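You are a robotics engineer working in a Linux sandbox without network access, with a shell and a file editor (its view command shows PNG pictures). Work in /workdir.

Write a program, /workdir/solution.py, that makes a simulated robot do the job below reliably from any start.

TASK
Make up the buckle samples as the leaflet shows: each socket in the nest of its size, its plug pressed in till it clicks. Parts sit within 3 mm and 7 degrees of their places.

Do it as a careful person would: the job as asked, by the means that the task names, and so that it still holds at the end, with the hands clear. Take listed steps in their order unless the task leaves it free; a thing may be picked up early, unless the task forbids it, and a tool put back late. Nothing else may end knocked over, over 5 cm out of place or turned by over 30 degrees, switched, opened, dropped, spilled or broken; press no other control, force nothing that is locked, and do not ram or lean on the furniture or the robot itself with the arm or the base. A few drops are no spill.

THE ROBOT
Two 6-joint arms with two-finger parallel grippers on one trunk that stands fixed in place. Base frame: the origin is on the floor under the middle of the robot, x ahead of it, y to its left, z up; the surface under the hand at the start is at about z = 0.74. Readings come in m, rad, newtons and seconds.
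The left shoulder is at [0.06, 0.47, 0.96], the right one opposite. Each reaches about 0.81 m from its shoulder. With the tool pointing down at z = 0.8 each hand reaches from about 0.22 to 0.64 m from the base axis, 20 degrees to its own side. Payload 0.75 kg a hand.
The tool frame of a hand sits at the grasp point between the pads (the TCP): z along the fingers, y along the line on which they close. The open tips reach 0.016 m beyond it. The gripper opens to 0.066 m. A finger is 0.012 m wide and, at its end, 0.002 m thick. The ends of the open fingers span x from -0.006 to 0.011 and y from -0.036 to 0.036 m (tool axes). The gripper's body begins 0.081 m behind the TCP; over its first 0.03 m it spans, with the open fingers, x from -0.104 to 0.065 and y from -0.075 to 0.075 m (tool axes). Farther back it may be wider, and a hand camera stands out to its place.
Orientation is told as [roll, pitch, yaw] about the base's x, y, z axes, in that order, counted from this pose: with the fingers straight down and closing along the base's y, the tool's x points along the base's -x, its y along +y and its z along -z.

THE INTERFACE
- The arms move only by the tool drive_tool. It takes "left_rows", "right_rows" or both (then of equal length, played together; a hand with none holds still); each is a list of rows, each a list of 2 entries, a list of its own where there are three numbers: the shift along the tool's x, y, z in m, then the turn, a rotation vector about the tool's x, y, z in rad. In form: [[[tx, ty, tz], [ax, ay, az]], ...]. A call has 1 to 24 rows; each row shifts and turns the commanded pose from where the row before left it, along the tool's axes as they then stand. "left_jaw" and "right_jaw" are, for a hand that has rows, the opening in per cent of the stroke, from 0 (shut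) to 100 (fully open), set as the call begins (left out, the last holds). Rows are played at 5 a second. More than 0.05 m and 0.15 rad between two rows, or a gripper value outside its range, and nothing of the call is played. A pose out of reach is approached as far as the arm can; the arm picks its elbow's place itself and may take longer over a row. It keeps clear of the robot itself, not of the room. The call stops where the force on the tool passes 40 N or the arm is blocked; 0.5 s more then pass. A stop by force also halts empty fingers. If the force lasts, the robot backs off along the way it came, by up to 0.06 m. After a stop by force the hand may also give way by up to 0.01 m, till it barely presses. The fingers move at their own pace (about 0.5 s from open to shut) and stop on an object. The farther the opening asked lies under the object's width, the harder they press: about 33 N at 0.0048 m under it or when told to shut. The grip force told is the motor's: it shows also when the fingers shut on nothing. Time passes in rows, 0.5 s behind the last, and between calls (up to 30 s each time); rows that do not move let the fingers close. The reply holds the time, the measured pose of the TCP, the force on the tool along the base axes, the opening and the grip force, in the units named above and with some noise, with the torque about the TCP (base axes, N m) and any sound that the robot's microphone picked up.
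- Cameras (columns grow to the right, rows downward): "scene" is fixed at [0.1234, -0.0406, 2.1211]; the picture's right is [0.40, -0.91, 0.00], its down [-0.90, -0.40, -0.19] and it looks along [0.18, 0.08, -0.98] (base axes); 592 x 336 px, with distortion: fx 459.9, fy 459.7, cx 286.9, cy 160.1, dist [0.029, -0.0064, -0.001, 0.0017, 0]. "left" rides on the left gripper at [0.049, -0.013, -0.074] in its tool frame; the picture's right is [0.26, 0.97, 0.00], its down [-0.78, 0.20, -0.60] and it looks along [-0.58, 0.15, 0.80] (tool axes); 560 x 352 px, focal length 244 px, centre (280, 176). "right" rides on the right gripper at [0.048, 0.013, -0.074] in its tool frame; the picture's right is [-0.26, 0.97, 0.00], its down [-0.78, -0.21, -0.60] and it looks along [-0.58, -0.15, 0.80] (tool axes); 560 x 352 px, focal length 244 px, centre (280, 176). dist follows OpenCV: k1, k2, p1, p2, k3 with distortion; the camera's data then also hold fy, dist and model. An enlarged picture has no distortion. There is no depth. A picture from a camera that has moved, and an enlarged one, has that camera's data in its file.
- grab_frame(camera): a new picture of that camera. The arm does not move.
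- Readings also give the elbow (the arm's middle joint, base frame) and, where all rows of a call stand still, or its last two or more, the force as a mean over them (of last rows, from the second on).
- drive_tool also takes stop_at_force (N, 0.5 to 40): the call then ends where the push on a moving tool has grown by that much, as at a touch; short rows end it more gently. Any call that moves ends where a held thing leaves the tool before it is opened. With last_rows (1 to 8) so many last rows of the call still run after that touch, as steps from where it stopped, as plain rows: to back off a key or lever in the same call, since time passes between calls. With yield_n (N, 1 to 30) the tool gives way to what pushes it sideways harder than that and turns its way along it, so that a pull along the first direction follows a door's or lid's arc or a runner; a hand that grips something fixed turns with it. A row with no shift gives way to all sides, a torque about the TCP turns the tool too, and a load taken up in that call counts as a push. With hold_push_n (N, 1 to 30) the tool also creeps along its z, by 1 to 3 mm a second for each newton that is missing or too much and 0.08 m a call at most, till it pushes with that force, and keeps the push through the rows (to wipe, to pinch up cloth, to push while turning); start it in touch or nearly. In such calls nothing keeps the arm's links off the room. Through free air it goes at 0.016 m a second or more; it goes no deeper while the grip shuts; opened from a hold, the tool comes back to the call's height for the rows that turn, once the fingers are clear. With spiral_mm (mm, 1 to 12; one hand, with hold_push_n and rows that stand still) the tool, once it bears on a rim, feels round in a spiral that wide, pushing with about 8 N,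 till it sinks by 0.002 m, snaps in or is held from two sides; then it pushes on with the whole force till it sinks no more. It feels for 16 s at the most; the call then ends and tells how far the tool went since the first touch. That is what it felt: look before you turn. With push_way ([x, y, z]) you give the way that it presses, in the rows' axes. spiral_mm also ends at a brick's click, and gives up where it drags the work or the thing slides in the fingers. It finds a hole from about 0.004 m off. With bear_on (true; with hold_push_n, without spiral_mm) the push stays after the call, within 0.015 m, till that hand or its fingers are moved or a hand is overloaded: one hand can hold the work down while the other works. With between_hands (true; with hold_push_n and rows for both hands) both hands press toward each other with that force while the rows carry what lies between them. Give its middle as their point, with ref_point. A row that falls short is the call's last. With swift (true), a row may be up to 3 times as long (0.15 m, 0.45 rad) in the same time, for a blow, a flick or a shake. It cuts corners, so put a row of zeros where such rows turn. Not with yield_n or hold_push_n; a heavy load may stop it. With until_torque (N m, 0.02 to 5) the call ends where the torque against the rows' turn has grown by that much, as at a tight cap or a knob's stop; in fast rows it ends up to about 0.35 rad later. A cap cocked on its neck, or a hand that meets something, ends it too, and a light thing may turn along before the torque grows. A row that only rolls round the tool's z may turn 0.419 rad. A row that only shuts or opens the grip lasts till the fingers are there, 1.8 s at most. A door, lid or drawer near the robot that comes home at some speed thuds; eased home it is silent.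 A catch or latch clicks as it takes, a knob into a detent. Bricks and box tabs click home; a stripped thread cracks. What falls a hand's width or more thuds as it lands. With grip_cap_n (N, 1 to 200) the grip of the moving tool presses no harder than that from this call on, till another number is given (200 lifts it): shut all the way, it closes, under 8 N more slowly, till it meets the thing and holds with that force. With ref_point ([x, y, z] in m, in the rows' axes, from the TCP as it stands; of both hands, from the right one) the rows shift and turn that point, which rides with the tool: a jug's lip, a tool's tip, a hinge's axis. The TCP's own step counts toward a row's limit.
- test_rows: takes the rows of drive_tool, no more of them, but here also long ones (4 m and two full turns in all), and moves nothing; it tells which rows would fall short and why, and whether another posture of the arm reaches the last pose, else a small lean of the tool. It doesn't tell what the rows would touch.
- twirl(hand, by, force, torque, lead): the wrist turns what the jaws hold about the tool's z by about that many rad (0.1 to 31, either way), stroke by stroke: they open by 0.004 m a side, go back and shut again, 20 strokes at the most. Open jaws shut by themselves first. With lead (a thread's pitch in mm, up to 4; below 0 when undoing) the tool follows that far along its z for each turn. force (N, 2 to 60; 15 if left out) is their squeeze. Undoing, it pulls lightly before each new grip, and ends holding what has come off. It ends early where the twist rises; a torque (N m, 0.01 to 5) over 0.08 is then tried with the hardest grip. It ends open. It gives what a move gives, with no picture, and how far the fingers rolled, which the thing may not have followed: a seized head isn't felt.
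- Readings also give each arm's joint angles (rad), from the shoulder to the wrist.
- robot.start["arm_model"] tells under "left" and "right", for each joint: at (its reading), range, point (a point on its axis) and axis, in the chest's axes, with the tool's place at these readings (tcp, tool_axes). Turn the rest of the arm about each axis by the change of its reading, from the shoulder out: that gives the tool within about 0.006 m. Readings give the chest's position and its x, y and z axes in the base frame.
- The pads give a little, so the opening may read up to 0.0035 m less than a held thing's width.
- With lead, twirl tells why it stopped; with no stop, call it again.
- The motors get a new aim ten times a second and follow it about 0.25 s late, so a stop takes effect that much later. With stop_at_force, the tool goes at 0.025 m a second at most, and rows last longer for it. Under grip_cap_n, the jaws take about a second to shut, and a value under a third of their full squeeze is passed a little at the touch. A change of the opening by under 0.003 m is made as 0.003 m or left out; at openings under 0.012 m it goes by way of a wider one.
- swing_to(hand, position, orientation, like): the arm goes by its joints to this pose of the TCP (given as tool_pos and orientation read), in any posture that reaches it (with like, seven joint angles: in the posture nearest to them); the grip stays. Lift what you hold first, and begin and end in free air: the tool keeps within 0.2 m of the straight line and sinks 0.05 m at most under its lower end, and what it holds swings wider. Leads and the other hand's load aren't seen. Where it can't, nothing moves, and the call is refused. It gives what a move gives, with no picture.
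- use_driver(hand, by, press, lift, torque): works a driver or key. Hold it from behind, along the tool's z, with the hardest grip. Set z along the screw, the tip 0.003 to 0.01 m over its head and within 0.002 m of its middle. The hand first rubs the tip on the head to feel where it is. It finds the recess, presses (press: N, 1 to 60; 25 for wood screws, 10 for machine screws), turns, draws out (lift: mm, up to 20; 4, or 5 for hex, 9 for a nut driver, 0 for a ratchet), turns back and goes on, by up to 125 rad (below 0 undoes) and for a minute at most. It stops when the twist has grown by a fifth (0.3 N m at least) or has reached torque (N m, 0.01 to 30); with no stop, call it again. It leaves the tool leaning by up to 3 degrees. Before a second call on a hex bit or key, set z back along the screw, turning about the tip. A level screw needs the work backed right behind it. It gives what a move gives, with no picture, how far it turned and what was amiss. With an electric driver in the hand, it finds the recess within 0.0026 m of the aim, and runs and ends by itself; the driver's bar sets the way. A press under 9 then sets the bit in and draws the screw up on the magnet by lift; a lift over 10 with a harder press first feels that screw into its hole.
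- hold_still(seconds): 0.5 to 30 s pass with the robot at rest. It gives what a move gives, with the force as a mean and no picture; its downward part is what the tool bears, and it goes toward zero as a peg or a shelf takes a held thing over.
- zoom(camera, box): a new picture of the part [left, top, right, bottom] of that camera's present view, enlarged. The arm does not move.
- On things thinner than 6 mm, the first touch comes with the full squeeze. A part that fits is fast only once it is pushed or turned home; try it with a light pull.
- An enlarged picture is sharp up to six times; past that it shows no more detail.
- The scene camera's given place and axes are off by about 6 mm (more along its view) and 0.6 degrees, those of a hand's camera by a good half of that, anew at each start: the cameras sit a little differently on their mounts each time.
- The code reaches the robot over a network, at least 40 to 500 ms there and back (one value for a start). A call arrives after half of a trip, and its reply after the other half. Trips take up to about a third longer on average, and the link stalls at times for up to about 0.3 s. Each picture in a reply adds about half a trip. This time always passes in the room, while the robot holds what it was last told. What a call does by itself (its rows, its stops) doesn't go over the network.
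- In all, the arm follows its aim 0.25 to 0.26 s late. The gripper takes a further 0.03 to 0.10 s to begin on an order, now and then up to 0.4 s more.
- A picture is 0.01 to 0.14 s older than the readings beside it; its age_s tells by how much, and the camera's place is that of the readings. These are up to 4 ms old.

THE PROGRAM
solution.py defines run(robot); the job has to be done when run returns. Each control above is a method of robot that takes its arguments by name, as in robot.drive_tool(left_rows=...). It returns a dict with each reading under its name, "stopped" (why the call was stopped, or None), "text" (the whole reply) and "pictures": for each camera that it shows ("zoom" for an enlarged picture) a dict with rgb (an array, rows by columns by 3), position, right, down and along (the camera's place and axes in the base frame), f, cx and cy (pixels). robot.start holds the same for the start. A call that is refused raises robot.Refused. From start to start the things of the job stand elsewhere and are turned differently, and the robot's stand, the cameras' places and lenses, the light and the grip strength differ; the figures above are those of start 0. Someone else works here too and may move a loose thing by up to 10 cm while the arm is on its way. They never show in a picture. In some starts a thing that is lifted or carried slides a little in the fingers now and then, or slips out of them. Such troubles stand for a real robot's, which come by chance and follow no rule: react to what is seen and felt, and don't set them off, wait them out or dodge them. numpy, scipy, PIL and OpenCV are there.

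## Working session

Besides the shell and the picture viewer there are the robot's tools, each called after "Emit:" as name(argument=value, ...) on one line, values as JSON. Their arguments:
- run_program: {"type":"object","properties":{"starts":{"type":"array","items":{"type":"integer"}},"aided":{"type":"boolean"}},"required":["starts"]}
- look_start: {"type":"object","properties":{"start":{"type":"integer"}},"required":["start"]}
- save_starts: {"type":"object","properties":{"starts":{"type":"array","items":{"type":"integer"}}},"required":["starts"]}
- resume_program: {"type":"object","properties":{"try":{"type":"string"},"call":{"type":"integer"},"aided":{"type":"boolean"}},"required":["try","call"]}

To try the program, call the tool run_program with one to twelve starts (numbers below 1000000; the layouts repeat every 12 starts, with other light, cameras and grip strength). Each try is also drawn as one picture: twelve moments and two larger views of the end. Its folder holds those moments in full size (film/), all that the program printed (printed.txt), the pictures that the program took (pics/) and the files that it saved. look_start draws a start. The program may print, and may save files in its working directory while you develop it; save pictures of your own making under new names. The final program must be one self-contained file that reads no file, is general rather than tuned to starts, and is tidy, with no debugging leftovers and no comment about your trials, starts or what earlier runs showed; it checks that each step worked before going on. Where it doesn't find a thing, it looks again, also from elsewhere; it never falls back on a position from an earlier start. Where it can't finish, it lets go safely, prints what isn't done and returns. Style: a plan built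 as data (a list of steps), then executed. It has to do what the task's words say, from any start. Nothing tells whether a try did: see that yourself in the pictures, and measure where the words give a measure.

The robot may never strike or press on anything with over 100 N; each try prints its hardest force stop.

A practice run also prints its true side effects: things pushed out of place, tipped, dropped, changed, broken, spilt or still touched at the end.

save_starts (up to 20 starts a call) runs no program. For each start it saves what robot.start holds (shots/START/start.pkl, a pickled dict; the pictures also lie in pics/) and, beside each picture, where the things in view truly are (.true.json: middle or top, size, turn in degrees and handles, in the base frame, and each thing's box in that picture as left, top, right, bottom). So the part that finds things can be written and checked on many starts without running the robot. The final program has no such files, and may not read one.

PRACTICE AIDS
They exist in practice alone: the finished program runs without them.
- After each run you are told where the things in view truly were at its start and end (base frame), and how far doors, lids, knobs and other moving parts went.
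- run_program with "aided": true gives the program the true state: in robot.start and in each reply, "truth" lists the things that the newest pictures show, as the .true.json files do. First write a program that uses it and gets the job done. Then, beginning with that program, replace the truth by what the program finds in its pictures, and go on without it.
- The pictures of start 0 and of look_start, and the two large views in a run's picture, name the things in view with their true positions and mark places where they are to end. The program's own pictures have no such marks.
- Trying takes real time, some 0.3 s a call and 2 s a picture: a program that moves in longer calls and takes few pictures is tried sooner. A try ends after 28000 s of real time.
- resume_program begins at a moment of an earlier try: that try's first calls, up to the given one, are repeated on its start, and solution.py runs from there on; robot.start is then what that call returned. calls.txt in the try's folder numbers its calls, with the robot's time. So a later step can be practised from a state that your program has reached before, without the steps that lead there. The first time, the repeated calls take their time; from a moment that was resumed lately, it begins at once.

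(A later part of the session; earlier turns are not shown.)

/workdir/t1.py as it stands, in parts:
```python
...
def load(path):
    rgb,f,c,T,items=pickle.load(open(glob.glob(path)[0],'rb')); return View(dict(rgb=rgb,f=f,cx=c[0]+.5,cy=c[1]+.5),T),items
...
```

Emit:
save_starts(starts=[160,161,162,163,164,165,166,167,168,169,170,171,172,173,174,175,176,177,178,179])

```text
shots/160: start.pkl, pics/000_scene.true.json, pics/000_right.true.json, pics/000_left.true.json
shots/161: start.pkl, pics/000_scene.true.json, pics/000_right.true.json, pics/000_left.true.json
shots/162: start.pkl, pics/000_scene.true.json, pics/000_right.true.json, pics/000_left.true.json
shots/163: start.pkl, pics/000_scene.true.json, pics/000_right.true.json, pics/000_left.true.json
shots/164: start.pkl, pics/000_scene.true.json, pics/000_right.true.json, pics/000_left.true.json
shots/165: start.pkl, pics/000_scene.true.json, pics/000_right.true.json, pics/000_left.true.json
shots/166: start.pkl, pics/000_scene.true.json, pics/000_right.true.json, pics/000_left.true.json
shots/167: start.pkl, pics/000_scene.true.json, pics/000_right.true.json, pics/000_left.true.json
shots/168: start.pkl, pics/000_scene.true.json, pics/000_right.true.json, pics/000_left.true.json
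shots/169: start.pkl, pics/000_scene.true.json, pics/000_right.true.json, pics/000_left.true.json
shots/170: start.pkl, pics/000_scene.true.json, pics/000_right.true.json, pics/000_left.true.json
shots/171: start.pkl, pics/000_scene.true.json, pics/000_right.true.json, pics/000_left.true.json
shots/172: start.pkl, pics/000_scene.true.json, pics/000_right.true.json, pics/000_left.true.json
shots/173: start.pkl, pics/000_scene.true.json, pics/000_right.true.json, pics/000_left.true.json
shots/174: start.pkl, pics/000_scene.true.json, pics/000_right.true.json, pics/000_left.true.json
shots/175: start.pkl, pics/000_scene.true.json, pics/000_right.true.json, pics/000_left.true.json
shots/176: start.pkl, pics/000_scene.true.json, pics/000_right.true.json, pics/000_left.true.json
shots/177: start.pkl, pics/000_scene.true.json, pics/000_right.true.json, pics/000_left.true.json
shots/178: start.pkl, pics/000_scene.true.json, pics/000_right.true.json, pics/000_left.true.json
shots/179: start.pkl, pics/000_scene.true.json, pics/000_right.true.json, pics/000_left.true.json
```

```bash
cd /workdir; python3 - <<'EOF'
import cv2,glob,pickle,numpy as np
ims=[];low=[]
for s in range(100,180):
    st=pickle.load(open(f'shots/{s}/start.pkl','rb')); p=st['pictures']['scene']; P=np.array(p['position'])
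    el=np.degrees(np.arcsin(-p['along'][2]))
    if el<62: print(s,P.round(2),'el %d f %d'%(el,p['f']),end=' | ')
    im=cv2.resize(p['rgb'][:,:,::-1],(188,107),interpolation=cv2.INTER_AREA); cv2.putText(im,str(s),(2,12),0,.45,(0,0,255),1); ims.append(im)
print(set(tuple(np.round(pickle.load(open(f'shots/{s}/start.pkl','rb'))['chest position'],2)) for s in range(100,180)))
cv2.imwrite('my/a.png',np.vstack([np.hstack(ims[i:i+8]) for i in range(0,80,8)]))
EOF
```

```text
100 [ 0.25 -0.5   1.61] el 54 f 330 | 119 [ 0.06 -0.47  1.87] el 58 f 465 | 133 [-0.07 -0.78  2.  ] el 54 f 440 | 148 [0.29 0.57 1.57] el 53 f 369 | 153 [ 0.14 -0.72  1.42] el 35 f 465 | 171 [ 0.26 -0.99  1.48] el 29 f 465 | 175 [ 0.2  -0.42  1.92] el 60 f 465 | 177 [ 0.13 -0.43  1.85] el 61 f 465 | {(np.float64(-0.0), np.float64(-0.0), np.float64(0.96))}
```

View /workdir/my/a.png

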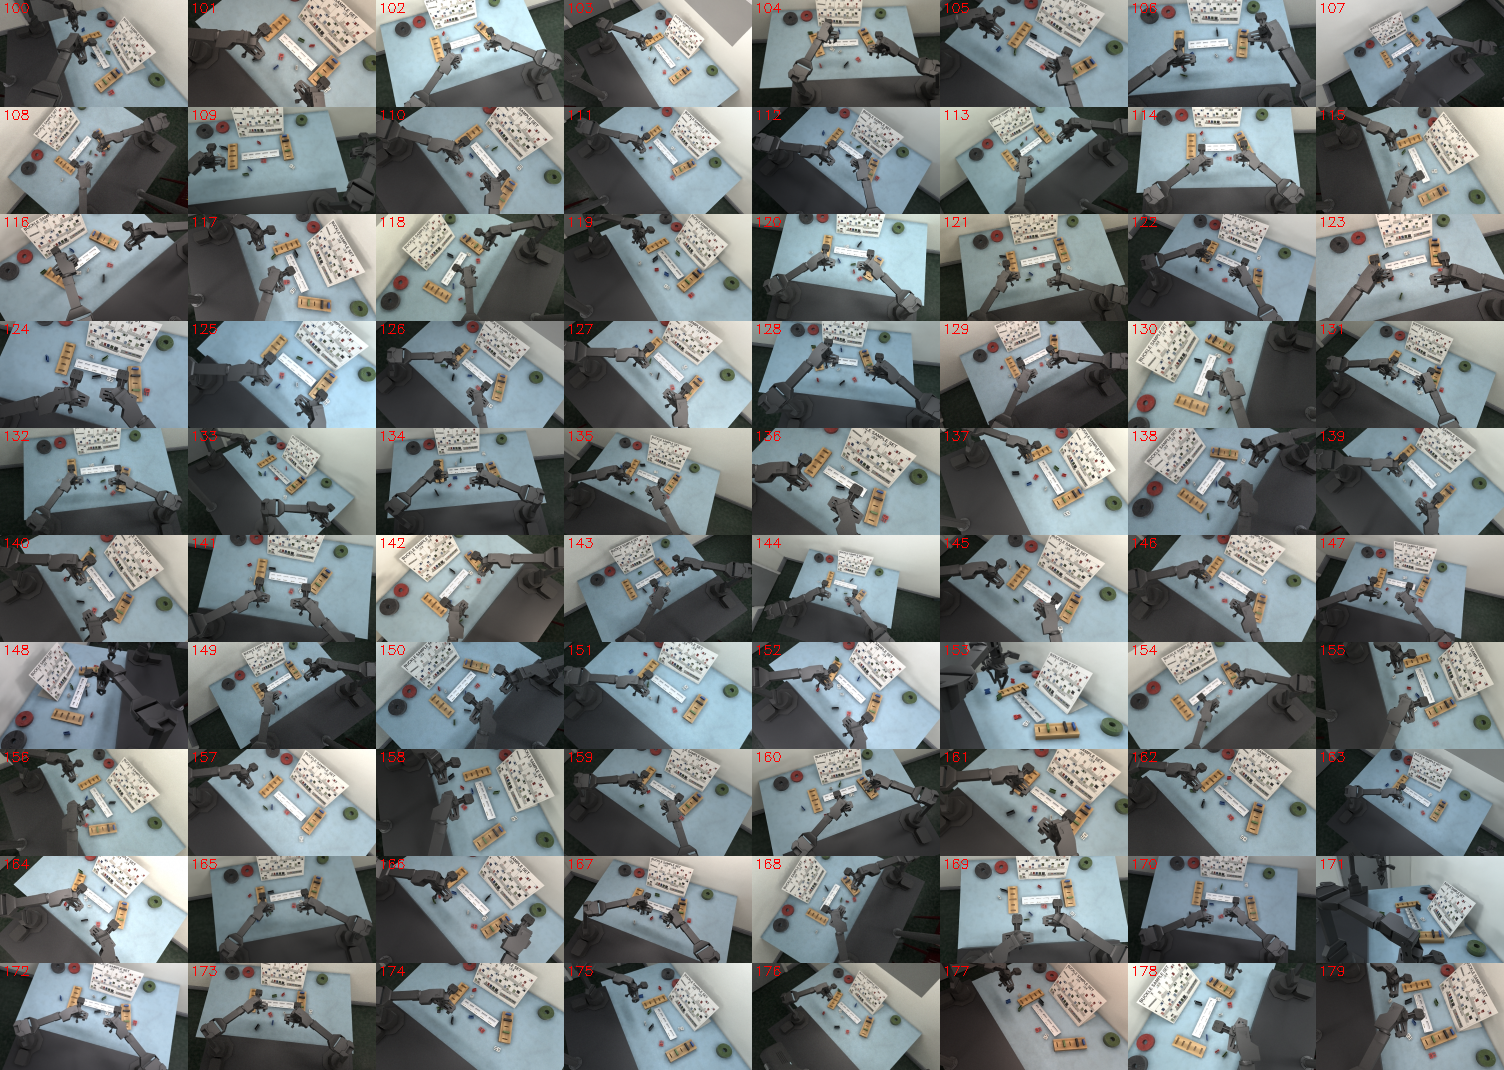

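```bash
cd /workdir; ls; wc -l src/*.py tail.py; cat mk.sh
```

```text
__pycache__
build.sh
dev.py
e1.py
e10.py
e11.py
e12.py
e13.py
e14.py
e15.py
e16.py
e17.py
e2.py
e3.py
e4.py
e5.py
e6.py
e7.py
e8.py
e9.py
eb.py
ed.py
g.py
kin.py
lg.sh
m1.py
m2.py
m3.py
m4.py
m5.py
m6.py
m7.py
m8.py
m9.py
mk.sh
my
ortho.py
p1.py
p2.py
p3.py
p4.py
pics
plot.py
pm.py
pm2.py
runs
sh.py
sheet.py
shots
solution.py
src
st1.py
st2.py
st3.py
start0
t1.py
t10.py
t11.py
t12.py
t13.py
t2.py
t3.py
t4.py
t5.py
t6.py
t7.py
t8.py
t9.py
tail.py
x.py
x2.py
    88 src/a_geom.py
   178 src/b_shapes.py
   194 src/c_fit.py
   184 src/d_arm.py
   107 src/e_world.py
   288 src/f_plan.py
    89 src/g_travel.py
   207 src/h_survey.py
   100 src/i_feed.py
   505 src/j_job.py
   123 tail.py
  2063 total
#!/bin/bash
# mk.sh -> dev solution (with logging); mk.sh final -> final solution
cd /workdir
if [ "$1" = final ]; then cat src/*.py > solution.py
else ( echo "import os; os.environ['OMP_NUM_THREADS']=os.environ['OPENBLAS_NUM_THREADS']='1'"; cat src/*.py tail.py $1 ) > solution.py; fi
python3 -m pyflakes solution.py 2>/dev/null | head; python3 -c "import ast;ast.parse(open('solution.py').read())"
```

```bash
cd /workdir; cat src/a_geom.py src/b_shapes.py
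```

```text
"""Make up five side-release buckle samples on their fixture, in the leaflet's order."""
from collections import namedtuple
from contextlib import suppress
from functools import lru_cache
from itertools import product, takewhile

import cv2
import numpy as np
from scipy.spatial import ConvexHull
from scipy.spatial.transform import Rotation

MM = 1e-3
DEG = np.pi / 180
TABLE_Z = 0.74
UP = np.array([0.0, 0.0, 1.0])
HANDS = ("left", "right")


# ------------------------------------------------------------------ poses

def rot(axis, angle):
    """Rotation about the x, y or z axis (0, 1, 2); angle may be an array."""
    c, s = np.cos(angle), np.sin(angle)
    i, j = (axis + 1) % 3, (axis + 2) % 3
    R = np.zeros(np.shape(angle) + (3, 3))
    R[..., axis, axis] = 1
    R[..., i, i] = R[..., j, j] = c
    R[..., j, i], R[..., i, j] = s, -s
    return R


def pose(R=None, p=(0, 0, 0)):
    T = np.eye(4)
    T[:3, 3] = p
    if R is not None:
        T[:3, :3] = R
    return T


def inv(T):
    return np.linalg.inv(T)


def apply(T, points):
    return np.asarray(points) @ T[:3, :3].T + T[:3, 3]


def shifted(T, offset):
    """The pose (or stack of poses) moved along the outer frame's axes."""
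    T = np.array(T)
    T[..., :3, 3] += offset
    return T


def step_pose(step):
    """Pose from a shift and a rotation vector."""
    return pose(Rotation.from_rotvec(step[3:]).as_matrix(), step[:3])


def pose_step(T):
    return np.r_[T[:3, 3], Rotation.from_matrix(T[:3, :3]).as_rotvec()]


def gap(A, B):
    """Distance and angle between two poses."""
    step = pose_step(inv(A) @ B)
    return np.linalg.norm(step[:3]), np.linalg.norm(step[3:])


def blend(A, B, share):
    return A @ step_pose(share * pose_step(inv(A) @ B))


def adjoint(T):
    """Turns a small step in T's own axes into the same step of the outer frame."""
    A = np.zeros((6, 6))
    A[:3, :3] = A[3:, 3:] = T[:3, :3]
    A[:3, 3:] = np.cross(T[:3, 3], T[:3, :3].T).T
    return A


def spread(shift_mm, turn_deg):
    """Covariance of a pose step from its standard deviations."""
    return np.diag(np.r_[np.ones(3) * shift_mm * MM, np.ones(3) * turn_deg * DEG] ** 2)


def unit(v):
    return v / np.linalg.norm(v, axis=-1, keepdims=True)


# ------------------------------------------------------------------ shapes (drawn in mm)

def box_corners(xs, ys, zs):
    return np.array(list(product(xs, ys, zs)), float)


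def rectangle(x0, x1, y0, y1):
    return [(x0, y0), (x1, y0), (x1, y1), (x0, y1)]


def arc(cx, cy, rx, ry, a0, a1, n):
    return [(cx + rx * np.cos(a), cy + ry * np.sin(a)) for a in np.linspace(a0, a1, n) * DEG]


def mirrored(half):
    """Closed outline from its right half, given from bottom to top."""
    return list(half) + [(-x, y) for x, y in half[::-1]]


class Shape:
    """Points on a thing's edges, for fitting it to pictures, and convex solids that hide them."""

    def __init__(self, size, spacing, sharing=0.8):
        self.size = np.array(size) * MM
        self.spacing, self.sharing = spacing, sharing
        self.hulls, self.rows = [], []

    def edge(self, a, b, n1, n2, sharp=True, radius=0.0):
        """A straight edge between two faces; a smooth one shows only as a silhouette.
        The points of a long edge share its errors, so each of them weighs less."""
        a, b = np.array(a, float), np.array(b, float)
        count = max(1, round(np.linalg.norm(b - a) / self.spacing))
        for share in (np.arange(count) + 0.5) / count:
            self.rows.append(np.r_[(a + share * (b - a)) * MM, unit(b - a), n1, n2, sharp,
                                   radius * MM, min(1.0, (12 / count) ** self.sharing)])

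    def marking(self, outline, axis, level, side):
        """An outline on the face that looks along the y or z axis, to the given side."""
        normal = np.eye(3)[axis] * side
        points = np.insert(np.array(outline, float), axis, level, axis=1)
        for a, b in zip(points, np.roll(points, -1, axis=0)):
            self.edge(a, b, normal, normal)

    def prism(self, outline, axis, levels, radius=0.0):
        """Edges of an anticlockwise outline drawn out along the y or z axis."""
        flat = np.array(outline, float)
        along = unit(np.roll(flat, -1, axis=0) - flat)
        normals = np.insert(along[:, ::-1] * [1, -1], axis, 0, axis=1)
        way = np.eye(3)[axis]
        for i, normal in enumerate(normals):
            a, b = (np.insert(flat[k % len(flat)], axis, 0) for k in (i, i + 1))
            for side, level in zip((-1, 1), levels):
                self.edge(a + way * level, b + way * level, normal, way * side, True, radius)
            before = normals[i - 1]
            sharp = before @ normal < 0.5
            self.edge(a + way * levels[0], a + way * levels[1], before, normal, sharp, radius * sharp)

    def slab(self, outline, half_thickness):
        """A convex solid from an outline in x and z."""
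        self.hulls.append([(x, y, z) for x, z in outline for y in (-half_thickness, half_thickness)])

    def done(self):
        rows = np.array(self.rows)
        self.points, self.tangents, self.n1, self.n2 = (rows[:, i:i + 3] for i in (0, 3, 6, 9))
        self.sharp, self.radii, self.weights = rows[:, 12] > 0, rows[:, 13:14], rows[:, 14]
        self.hulls = [np.array(hull) * MM for hull in self.hulls]
        self.solids = [np.unique(ConvexHull(hull).equations.round(7), axis=0) for hull in self.hulls]
        self.corners = box_corners(*zip(-self.size / 2, self.size / 2))
        return self


WEBBING = {"white": 20, "red": 25, "blue": 32, "green": 38, "black": 50}
FIXTURE_SIZE = (328.7, 64.85, 22.0)
NEST_LINE, NEST_DEPTH, NEST_PLAY = 8.4, 12.0, 0.68
HEAD = 23.0


def width_of(colour):
    return WEBBING[colour] + 10.0


def thickness_of(colour):
    return 9.25 + 0.08 * WEBBING[colour]


def nest_centres():
    """Distance of each nest from the middle of the fixture, along it."""
    ends = np.cumsum([width_of(colour) + 19 for colour in WEBBING]) - 164.5
    return {colour: end - width_of(colour) / 2 for colour, end in zip(WEBBING, ends)}


def socket_shape(colour):
    """x across, y through the faces, z towards the mouth."""
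    web = WEBBING[colour]
    x, y, z = width_of(colour) / 2, thickness_of(colour) / 2, 16 + 0.2 * web
    shape = Shape((2 * x, 2 * y, 2 * z), 1.0)
    notch = arc(x, 4.5, 5.35, z - 13.66, 270, 90, 9)
    half = arc(x - 2.9, 2.9 - z, 2.9, 2.9, -90, 0, 4) + notch + [(x, z)]
    shape.prism(mirrored(half), 1, (-y, y), 0.52)
    for side in (-1, 1):
        shape.marking(rectangle(-web / 2, web / 2, 4.0 - z, 8.8 - z), 1, side * y, side)
    shape.marking(rectangle(2.05 - x, x - 2.05, 2.2 - y, y - 2.2), 2, z, 1)
    for piece in [half[:5], half[-2:]] + [notch[i:i + 3:2] for i in range(0, 8, 2)]:
        shape.slab(mirrored(piece), y)
    return shape.done()


def plug_shape(colour):
    """x across, y through the faces, z from the prongs to the head."""
    web = WEBBING[colour]
    x, y, z = width_of(colour) / 2, thickness_of(colour) / 2, 19.5 + 0.2 * web
    neck = z - HEAD
    shape = Shape((2 * x, 2 * y, 2 * z), 1.0)
    head = mirrored([(x, neck)] + arc(x - 4, z - 4, 4, 4, 0, 90, 5))
    shape.prism(head, 1, (-y, y), 0.27)
    shape.slab(head, y)
    for side, top in product((-1, 1), (4.35, 11.9)):
        shape.marking(rectangle(-web / 2, web / 2, z - top - 3.8, z - top), 1, side * y, side)
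    guide = mirrored([(0.6, -z), (2.85, 2.7 - z), (2.85, neck - 0.5)])
    latch = [(x - 5.6, -z), (x - 2.8, 2.7 - z), (x - 0.65, neck - 12.7), (x - 0.65, neck - 10.8),
             (x - 2.85, neck - 10.8), (x - 2.85, neck - 0.5), (x - 5.0, neck - 0.5), (x - 7.9, 2.7 - z)]
    for outline in (guide, latch, [(-a, b) for a, b in latch[::-1]]):
        shape.prism(outline, 1, (2.7 - y, y - 2.7))
    shape.slab(guide, y - 2.7)
    for side, piece in product((-1, 1), (latch[:4] + latch[7:], latch[4:])):
        shape.slab([(side * a, b) for a, b in piece], y - 2.7)
    return shape.done()


def block_shape(size, pockets):
    """A block with rectangles (middle x, middle y, length, breadth) in its top."""
    x, y, z = np.array(size) / 2
    shape = Shape(size, 1.5, 0.4)
    shape.prism(rectangle(-x, x, -y, y), 2, (-z, z))
    shape.slab(rectangle(-x, x, -z, z), y)
    for u, v, length, breadth in pockets:
        shape.marking(rectangle(u - length / 2, u + length / 2, v - breadth / 2, v + breadth / 2), 2, z, 1)
    return shape.done()


def fixture_shape():
    """x from the smallest nest to the largest, y from the labels to the nests."""
    nests = [(u, NEST_LINE, width_of(colour) + NEST_PLAY, thickness_of(colour) + NEST_PLAY)
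             for colour, u in nest_centres().items()]
    labels = [(u, NEST_LINE - 28.8, 36.0, 14.0) for u in nest_centres().values()]
    return block_shape(FIXTURE_SIZE, nests + labels)


def holder_shape(kind):
    """x along the row of pockets."""
    height, breadth = (36, 7.4) if kind == "plug" else (16, 12.8)
    return block_shape((240, 84, height), [(u, 0, breadth, 34) for u in range(-96, 97, 48)])


def finger_corner(side, near, outer, back, opening):
    """A point on a finger's edge, so far back from its tip, in the tool's axes."""
    x = 7.8 + 0.205 * back if near else -2.0 - 0.362 * back
    y = opening / 2 + (2.2 + 0.425 * back if outer else 0.1 * back)
    return np.array([x, side * y, 16.0 - back])


def fingers_shape(opening):
    shape = Shape((1, 1, 1), 1.5)
    for side in (-1, 1):
        across = [unit(np.array([-1, 0, 0.362])), unit(np.array([1, 0, 0.205]))]
        faces = [unit(np.array([0, -side, -0.1])), unit(np.array([0, side, 0.425]))]
        for near, outer in product((0, 1), (0, 1)):
            ends = [finger_corner(side, near, outer, back, opening) for back in (0, 36)]
            shape.edge(*ends, across[near], faces[outer], False)
        for outer in (0, 1):
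            ends = [finger_corner(side, near, outer, 0, opening) for near in (0, 1)]
            shape.edge(*ends, faces[outer], UP, False)
        shape.hulls.append([finger_corner(side, *corner, opening) for corner in product((0, 1), (0, 1), (0, 54))])
        shape.hulls.append([(x, side * (opening / 2 + y), z) for y in (5.5, 27.5) for x, z in
                            ((19, -36), (26, -43), (29, -50), (25, -58), (-27, -58), (-21, -36))])
    return shape.done()
```

```bash
cd /workdir; cat src/c_fit.py
```

```text
# ------------------------------------------------------------------ fitting shapes to pictures

Fit = namedtuple("Fit", "pose cov score count")


def camera_pose(picture):
    U, _, V = np.linalg.svd(np.array([picture[k] for k in ("right", "down", "along")]).T)
    return pose(U @ V, picture["position"])


class View:
    """A picture without distortion, taken from a pose given in any chosen frame."""

    def __init__(self, picture, T):
        self.rgb = picture["rgb"]
        self.f = picture["f"]
        self.centre = np.array([picture["cx"], picture["cy"]]) - 0.5
        self.size = np.array(self.rgb.shape[1::-1])
        self.T = T
        self.smooth = cv2.GaussianBlur(self.rgb.astype(np.float32), (0, 0), 0.8)

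    def project(self, points):
        local = (np.asarray(points) - self.T[:3, 3]) @ self.T[:3, :3]
        depth = np.maximum(local[..., 2], 1e-3)
        return self.centre + self.f * local[..., :2] / depth[..., None], depth

    def ray(self, pixels):
        flat = (np.asarray(pixels) - self.centre) / self.f
        return np.insert(flat, 2, 1.0, axis=-1) @ self.T[:3, :3].T

    def contains(self, pixels, border=3):
        return np.all((pixels >= border) & (pixels <= self.size - 1 - border), axis=-1)


def sample(image, pixels):
    pixels = pixels.astype(np.float32)
    return cv2.remap(image, pixels[..., 0], pixels[..., 1], cv2.INTER_LINEAR,
                     borderMode=cv2.BORDER_REPLICATE)


def hidden(points, eye, solids, grow):
    """Which points have one of the convex solids, grown by so much, between them and the eye."""
    out = np.zeros(len(points), bool)
    for planes in solids:
        height = points @ planes[:, :3].T + planes[:, 3] - grow
        rate = (eye - points) @ planes[:, :3].T
        rate[np.abs(rate) < 1e-12] = 1e-12
        share = -height / rate
        enter = np.where(rate < 0, share, 0).max(axis=1).clip(0)
        leave = np.where(rate > 0, share, 1).min(axis=1).clip(None, 1)
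        out |= enter < leave
    return out


def placed(solids, T):
    return [planes @ inv(T) for planes in solids]


def visible_edges(shape, T, view, covers, grow):
    """Indices of the shape's edge points that the view shows."""
    eye = apply(inv(T), view.T[:3, 3])
    sight = unit(eye - shape.points)
    a, b = np.sum(sight * shape.n1, axis=1), np.sum(sight * shape.n2, axis=1)
    facing = (np.maximum(a, b) > 0.06) & (shape.sharp | (np.minimum(a, b) <= 0.06))
    points = apply(T, shape.points)
    pixels, depth = view.project(points)
    ids = np.flatnonzero(facing & view.contains(pixels) & (depth > 0.02))
    ids = ids[~hidden(shape.points[ids], eye, shape.solids, -0.35 * MM)]
    return ids[~hidden(points[ids], view.T[:3, 3], covers, grow)]


def rounded_points(shape, ids, eye):
    """Where rounded edges seem to lie from an eye in the shape's axes."""
    n1, n2, sight = shape.n1[ids], shape.n2[ids], eye - shape.points[ids]
    middle = unit(n1 + n2)
    rim = unit(np.cross(shape.tangents[ids], sight))
    rim *= np.sign(np.sum(rim * middle, axis=1, keepdims=True))
    both = np.minimum(np.sum(sight * n1, axis=1), np.sum(sight * n2, axis=1))[:, None] > 0
    axis = (n1 + n2) / (1 + np.sum(n1 * n2, axis=1, keepdims=True)).clip(0.5)
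    return shape.points[ids] + shape.radii[ids] * (np.where(both, middle, rim) - axis)


def edge_lines(shape, T, view, ids):
    """Pixels and normals of edge points, and how far a step of the pose moves them along these."""
    local = inv(view.T) @ T
    points = apply(local, rounded_points(shape, ids, inv(local)[:3, 3]))
    tangents = shape.tangents[ids] @ local[:3, :3].T
    flat = points[:, :2] / points[:, 2:]
    along = unit(tangents[:, :2] - flat * tangents[:, 2:] + 1e-9)
    normals = along[:, ::-1] * [1, -1]
    pull = np.c_[normals, -np.sum(normals * flat, axis=1)] * view.f / points[:, 2:] @ local[:3, :3]
    return view.centre + view.f * flat, normals, np.c_[pull, np.cross(shape.points[ids], pull)]


def find_edges(view, pixels, normals, reach):
    """Offset and strength of the likeliest edge along each normal, about reach pixels away."""
    span = int(np.ceil(2.5 * reach)) + 2
    offsets = np.arange(-span, span + 1.0)
    line = pixels[:, None] + offsets[:, None] * normals[:, None]
    along = (normals[:, ::-1] * [1, -1])[:, None]
    profile = sum(sample(view.smooth, line + k * along) for k in (-2, -1, 0, 1, 2)) / 5
    slope = np.linalg.norm(profile[:, 2:] - profile[:, :-2], axis=2) / 2
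    before, here, after = slope[:, :-2], slope[:, 1:-1], slope[:, 2:]
    contrast = here / (profile[:, 2:-2].mean(axis=2) + 25)
    strength = contrast ** 2 / (contrast ** 2 + 0.035 ** 2) * ((here >= before) & (here > after))
    best = np.argmax(strength * contrast ** 0.25 * np.exp(-0.5 * (offsets[2:-2] / reach) ** 2), axis=1)
    at = np.arange(len(best)), best
    bend = np.minimum(before[at] - 2 * here[at] + after[at], -1e-6)
    return offsets[2:-2][best] + np.clip(0.5 * (before[at] - after[at]) / bend, -0.5, 0.5), strength[at]


def fit_pose(shape, views, start, prior, cov, covers=(), reaches=(6, 4, 3, 2, 1.5, 1.5), grow=MM):
    """Pull the shape's edges onto the pictures' edges; prior and cov hold what is known before."""
    T, known = start, inv(cov)
    information, score, count = known, 0.0, 0
    for reach in reaches:
        lines = []
        for view in views:
            ids = visible_edges(shape, T, view, covers, grow)
            if len(ids):
                pixels, normals, J = edge_lines(shape, T, view, ids)
                lines.append((J, shape.weights[ids], *find_edges(view, pixels, normals, reach)))
        if not lines:
            return Fit(T, cov, 0.0, 0)
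        J, share, offset, strength = (np.concatenate(column) for column in zip(*lines))
        drift = pose_step(inv(prior) @ T)
        step = np.zeros(6)
        for scale in (1.5, 0.8, 0.5, 0.4):
            weight = share * strength / (1 + ((offset - J @ step) / (scale * reach)) ** 2) ** 2 / reach ** 2
            information = known + (J.T * weight) @ J
            step = np.linalg.solve(information, (J.T * weight) @ offset - known @ drift)
        T = T @ step_pose(step)
        score = np.average(strength * np.exp(-0.5 * ((offset - J @ step) / 1.2) ** 2), weights=share)
        count = len(J)
    return Fit(T, inv(information), score, count)


def edge_directions(view, shrink):
    """Edge strength times the cosine and sine of twice its direction, in a smaller picture."""
    small = cv2.resize(view.smooth, None, fx=1 / shrink, fy=1 / shrink, interpolation=cv2.INTER_AREA)
    dx, dy = (cv2.Sobel(small, cv2.CV_32F, 1 - k, k) / 8 for k in (0, 1))
    xx, yy, xy = (np.sum(a * b, axis=2) for a, b in ((dx, dx), (dy, dy), (dx, dy)))
    level = xx + yy + (0.05 * (small.mean(axis=2) + 25)) ** 2
    return cv2.GaussianBlur(np.dstack([(xx - yy) / level, 2 * xy / level]), (0, 0), 0.8)


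def slid_poses(shape, T, view, covers, directions, shrink, radius):
    """The pose slid across the picture to where the shape's edges match best, with their merit."""
    ids = visible_edges(shape, T, view, covers, 0.0)
    if len(ids) < 20:
        return []
    pixels, normals, _ = edge_lines(shape, T, view, ids[::1 + len(ids) // 200])
    wanted = np.c_[normals[:, 0] ** 2 - normals[:, 1] ** 2, 2 * normals[:, 0] * normals[:, 1]]
    cells = np.round((pixels + 0.5) / shrink - 0.5).astype(int)
    padded = np.pad(directions, ((radius + 1,) * 2, (radius + 1,) * 2, (0, 0)))
    merit = sum(padded[v + 1:v + 2 * radius + 2, u + 1:u + 2 * radius + 2] @ way
                for (u, v), way in zip(cells, wanted)) / len(cells)
    peaks = np.argwhere(merit >= cv2.dilate(merit, np.ones((5, 5))))
    depth = np.median(view.project(apply(T, shape.points[ids]))[1])
    out = []
    for peak in sorted(peaks, key=lambda at: -merit[tuple(at)])[:3]:
        slide = view.T[:3, :2] @ (peak[::-1] - radius) * shrink * depth / view.f
        out.append((merit[tuple(peak)], shifted(T, slide)))
    return out


def search_pose(shape, views, prior, cov, covers=(), tries=16, keep=5, merit=None):
    """Fit a shape whose pose is known only roughly; the first view is the one searched."""
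    view, shrink = views[0], 3
    directions = edge_directions(view, shrink)
    ids = visible_edges(shape, prior, view, (), 0.0)
    if not len(ids):
        return Fit(prior, cov, 0.0, 0)
    J = edge_lines(shape, prior, view, ids)[2]
    radius = int(np.clip(3.5 * np.sqrt(np.median(np.sum(J @ cov * J, axis=1))) / shrink, 2, 50))
    steps = np.random.default_rng(0).multivariate_normal(np.zeros(6), cov, tries)
    steps[0] = 0
    found = [item for step in steps
             for item in slid_poses(shape, prior @ step_pose(step), view, covers, directions, shrink, radius)]
    starts = [prior]
    for _, T in sorted(found, key=lambda item: -item[0]):
        if len(starts) <= 2 * keep and (len(starts) <= keep or all(gap(T, U)[0] > 5 * MM for U in starts)):
            starts.append(T)
    fits = [fit_pose(shape, views, T, prior, cov, covers) for T in starts]
    most = max(1, *(fit.count for fit in fits))

    def worth(fit):
        drift = pose_step(inv(prior) @ fit.pose)
        seen = np.sqrt(min(1.0, 1.5 * fit.count / most))
        return fit.score * seen * (merit(fit) if merit else 1) - 0.002 * drift @ np.linalg.solve(cov, drift)

    return max(fits, key=worth)
```

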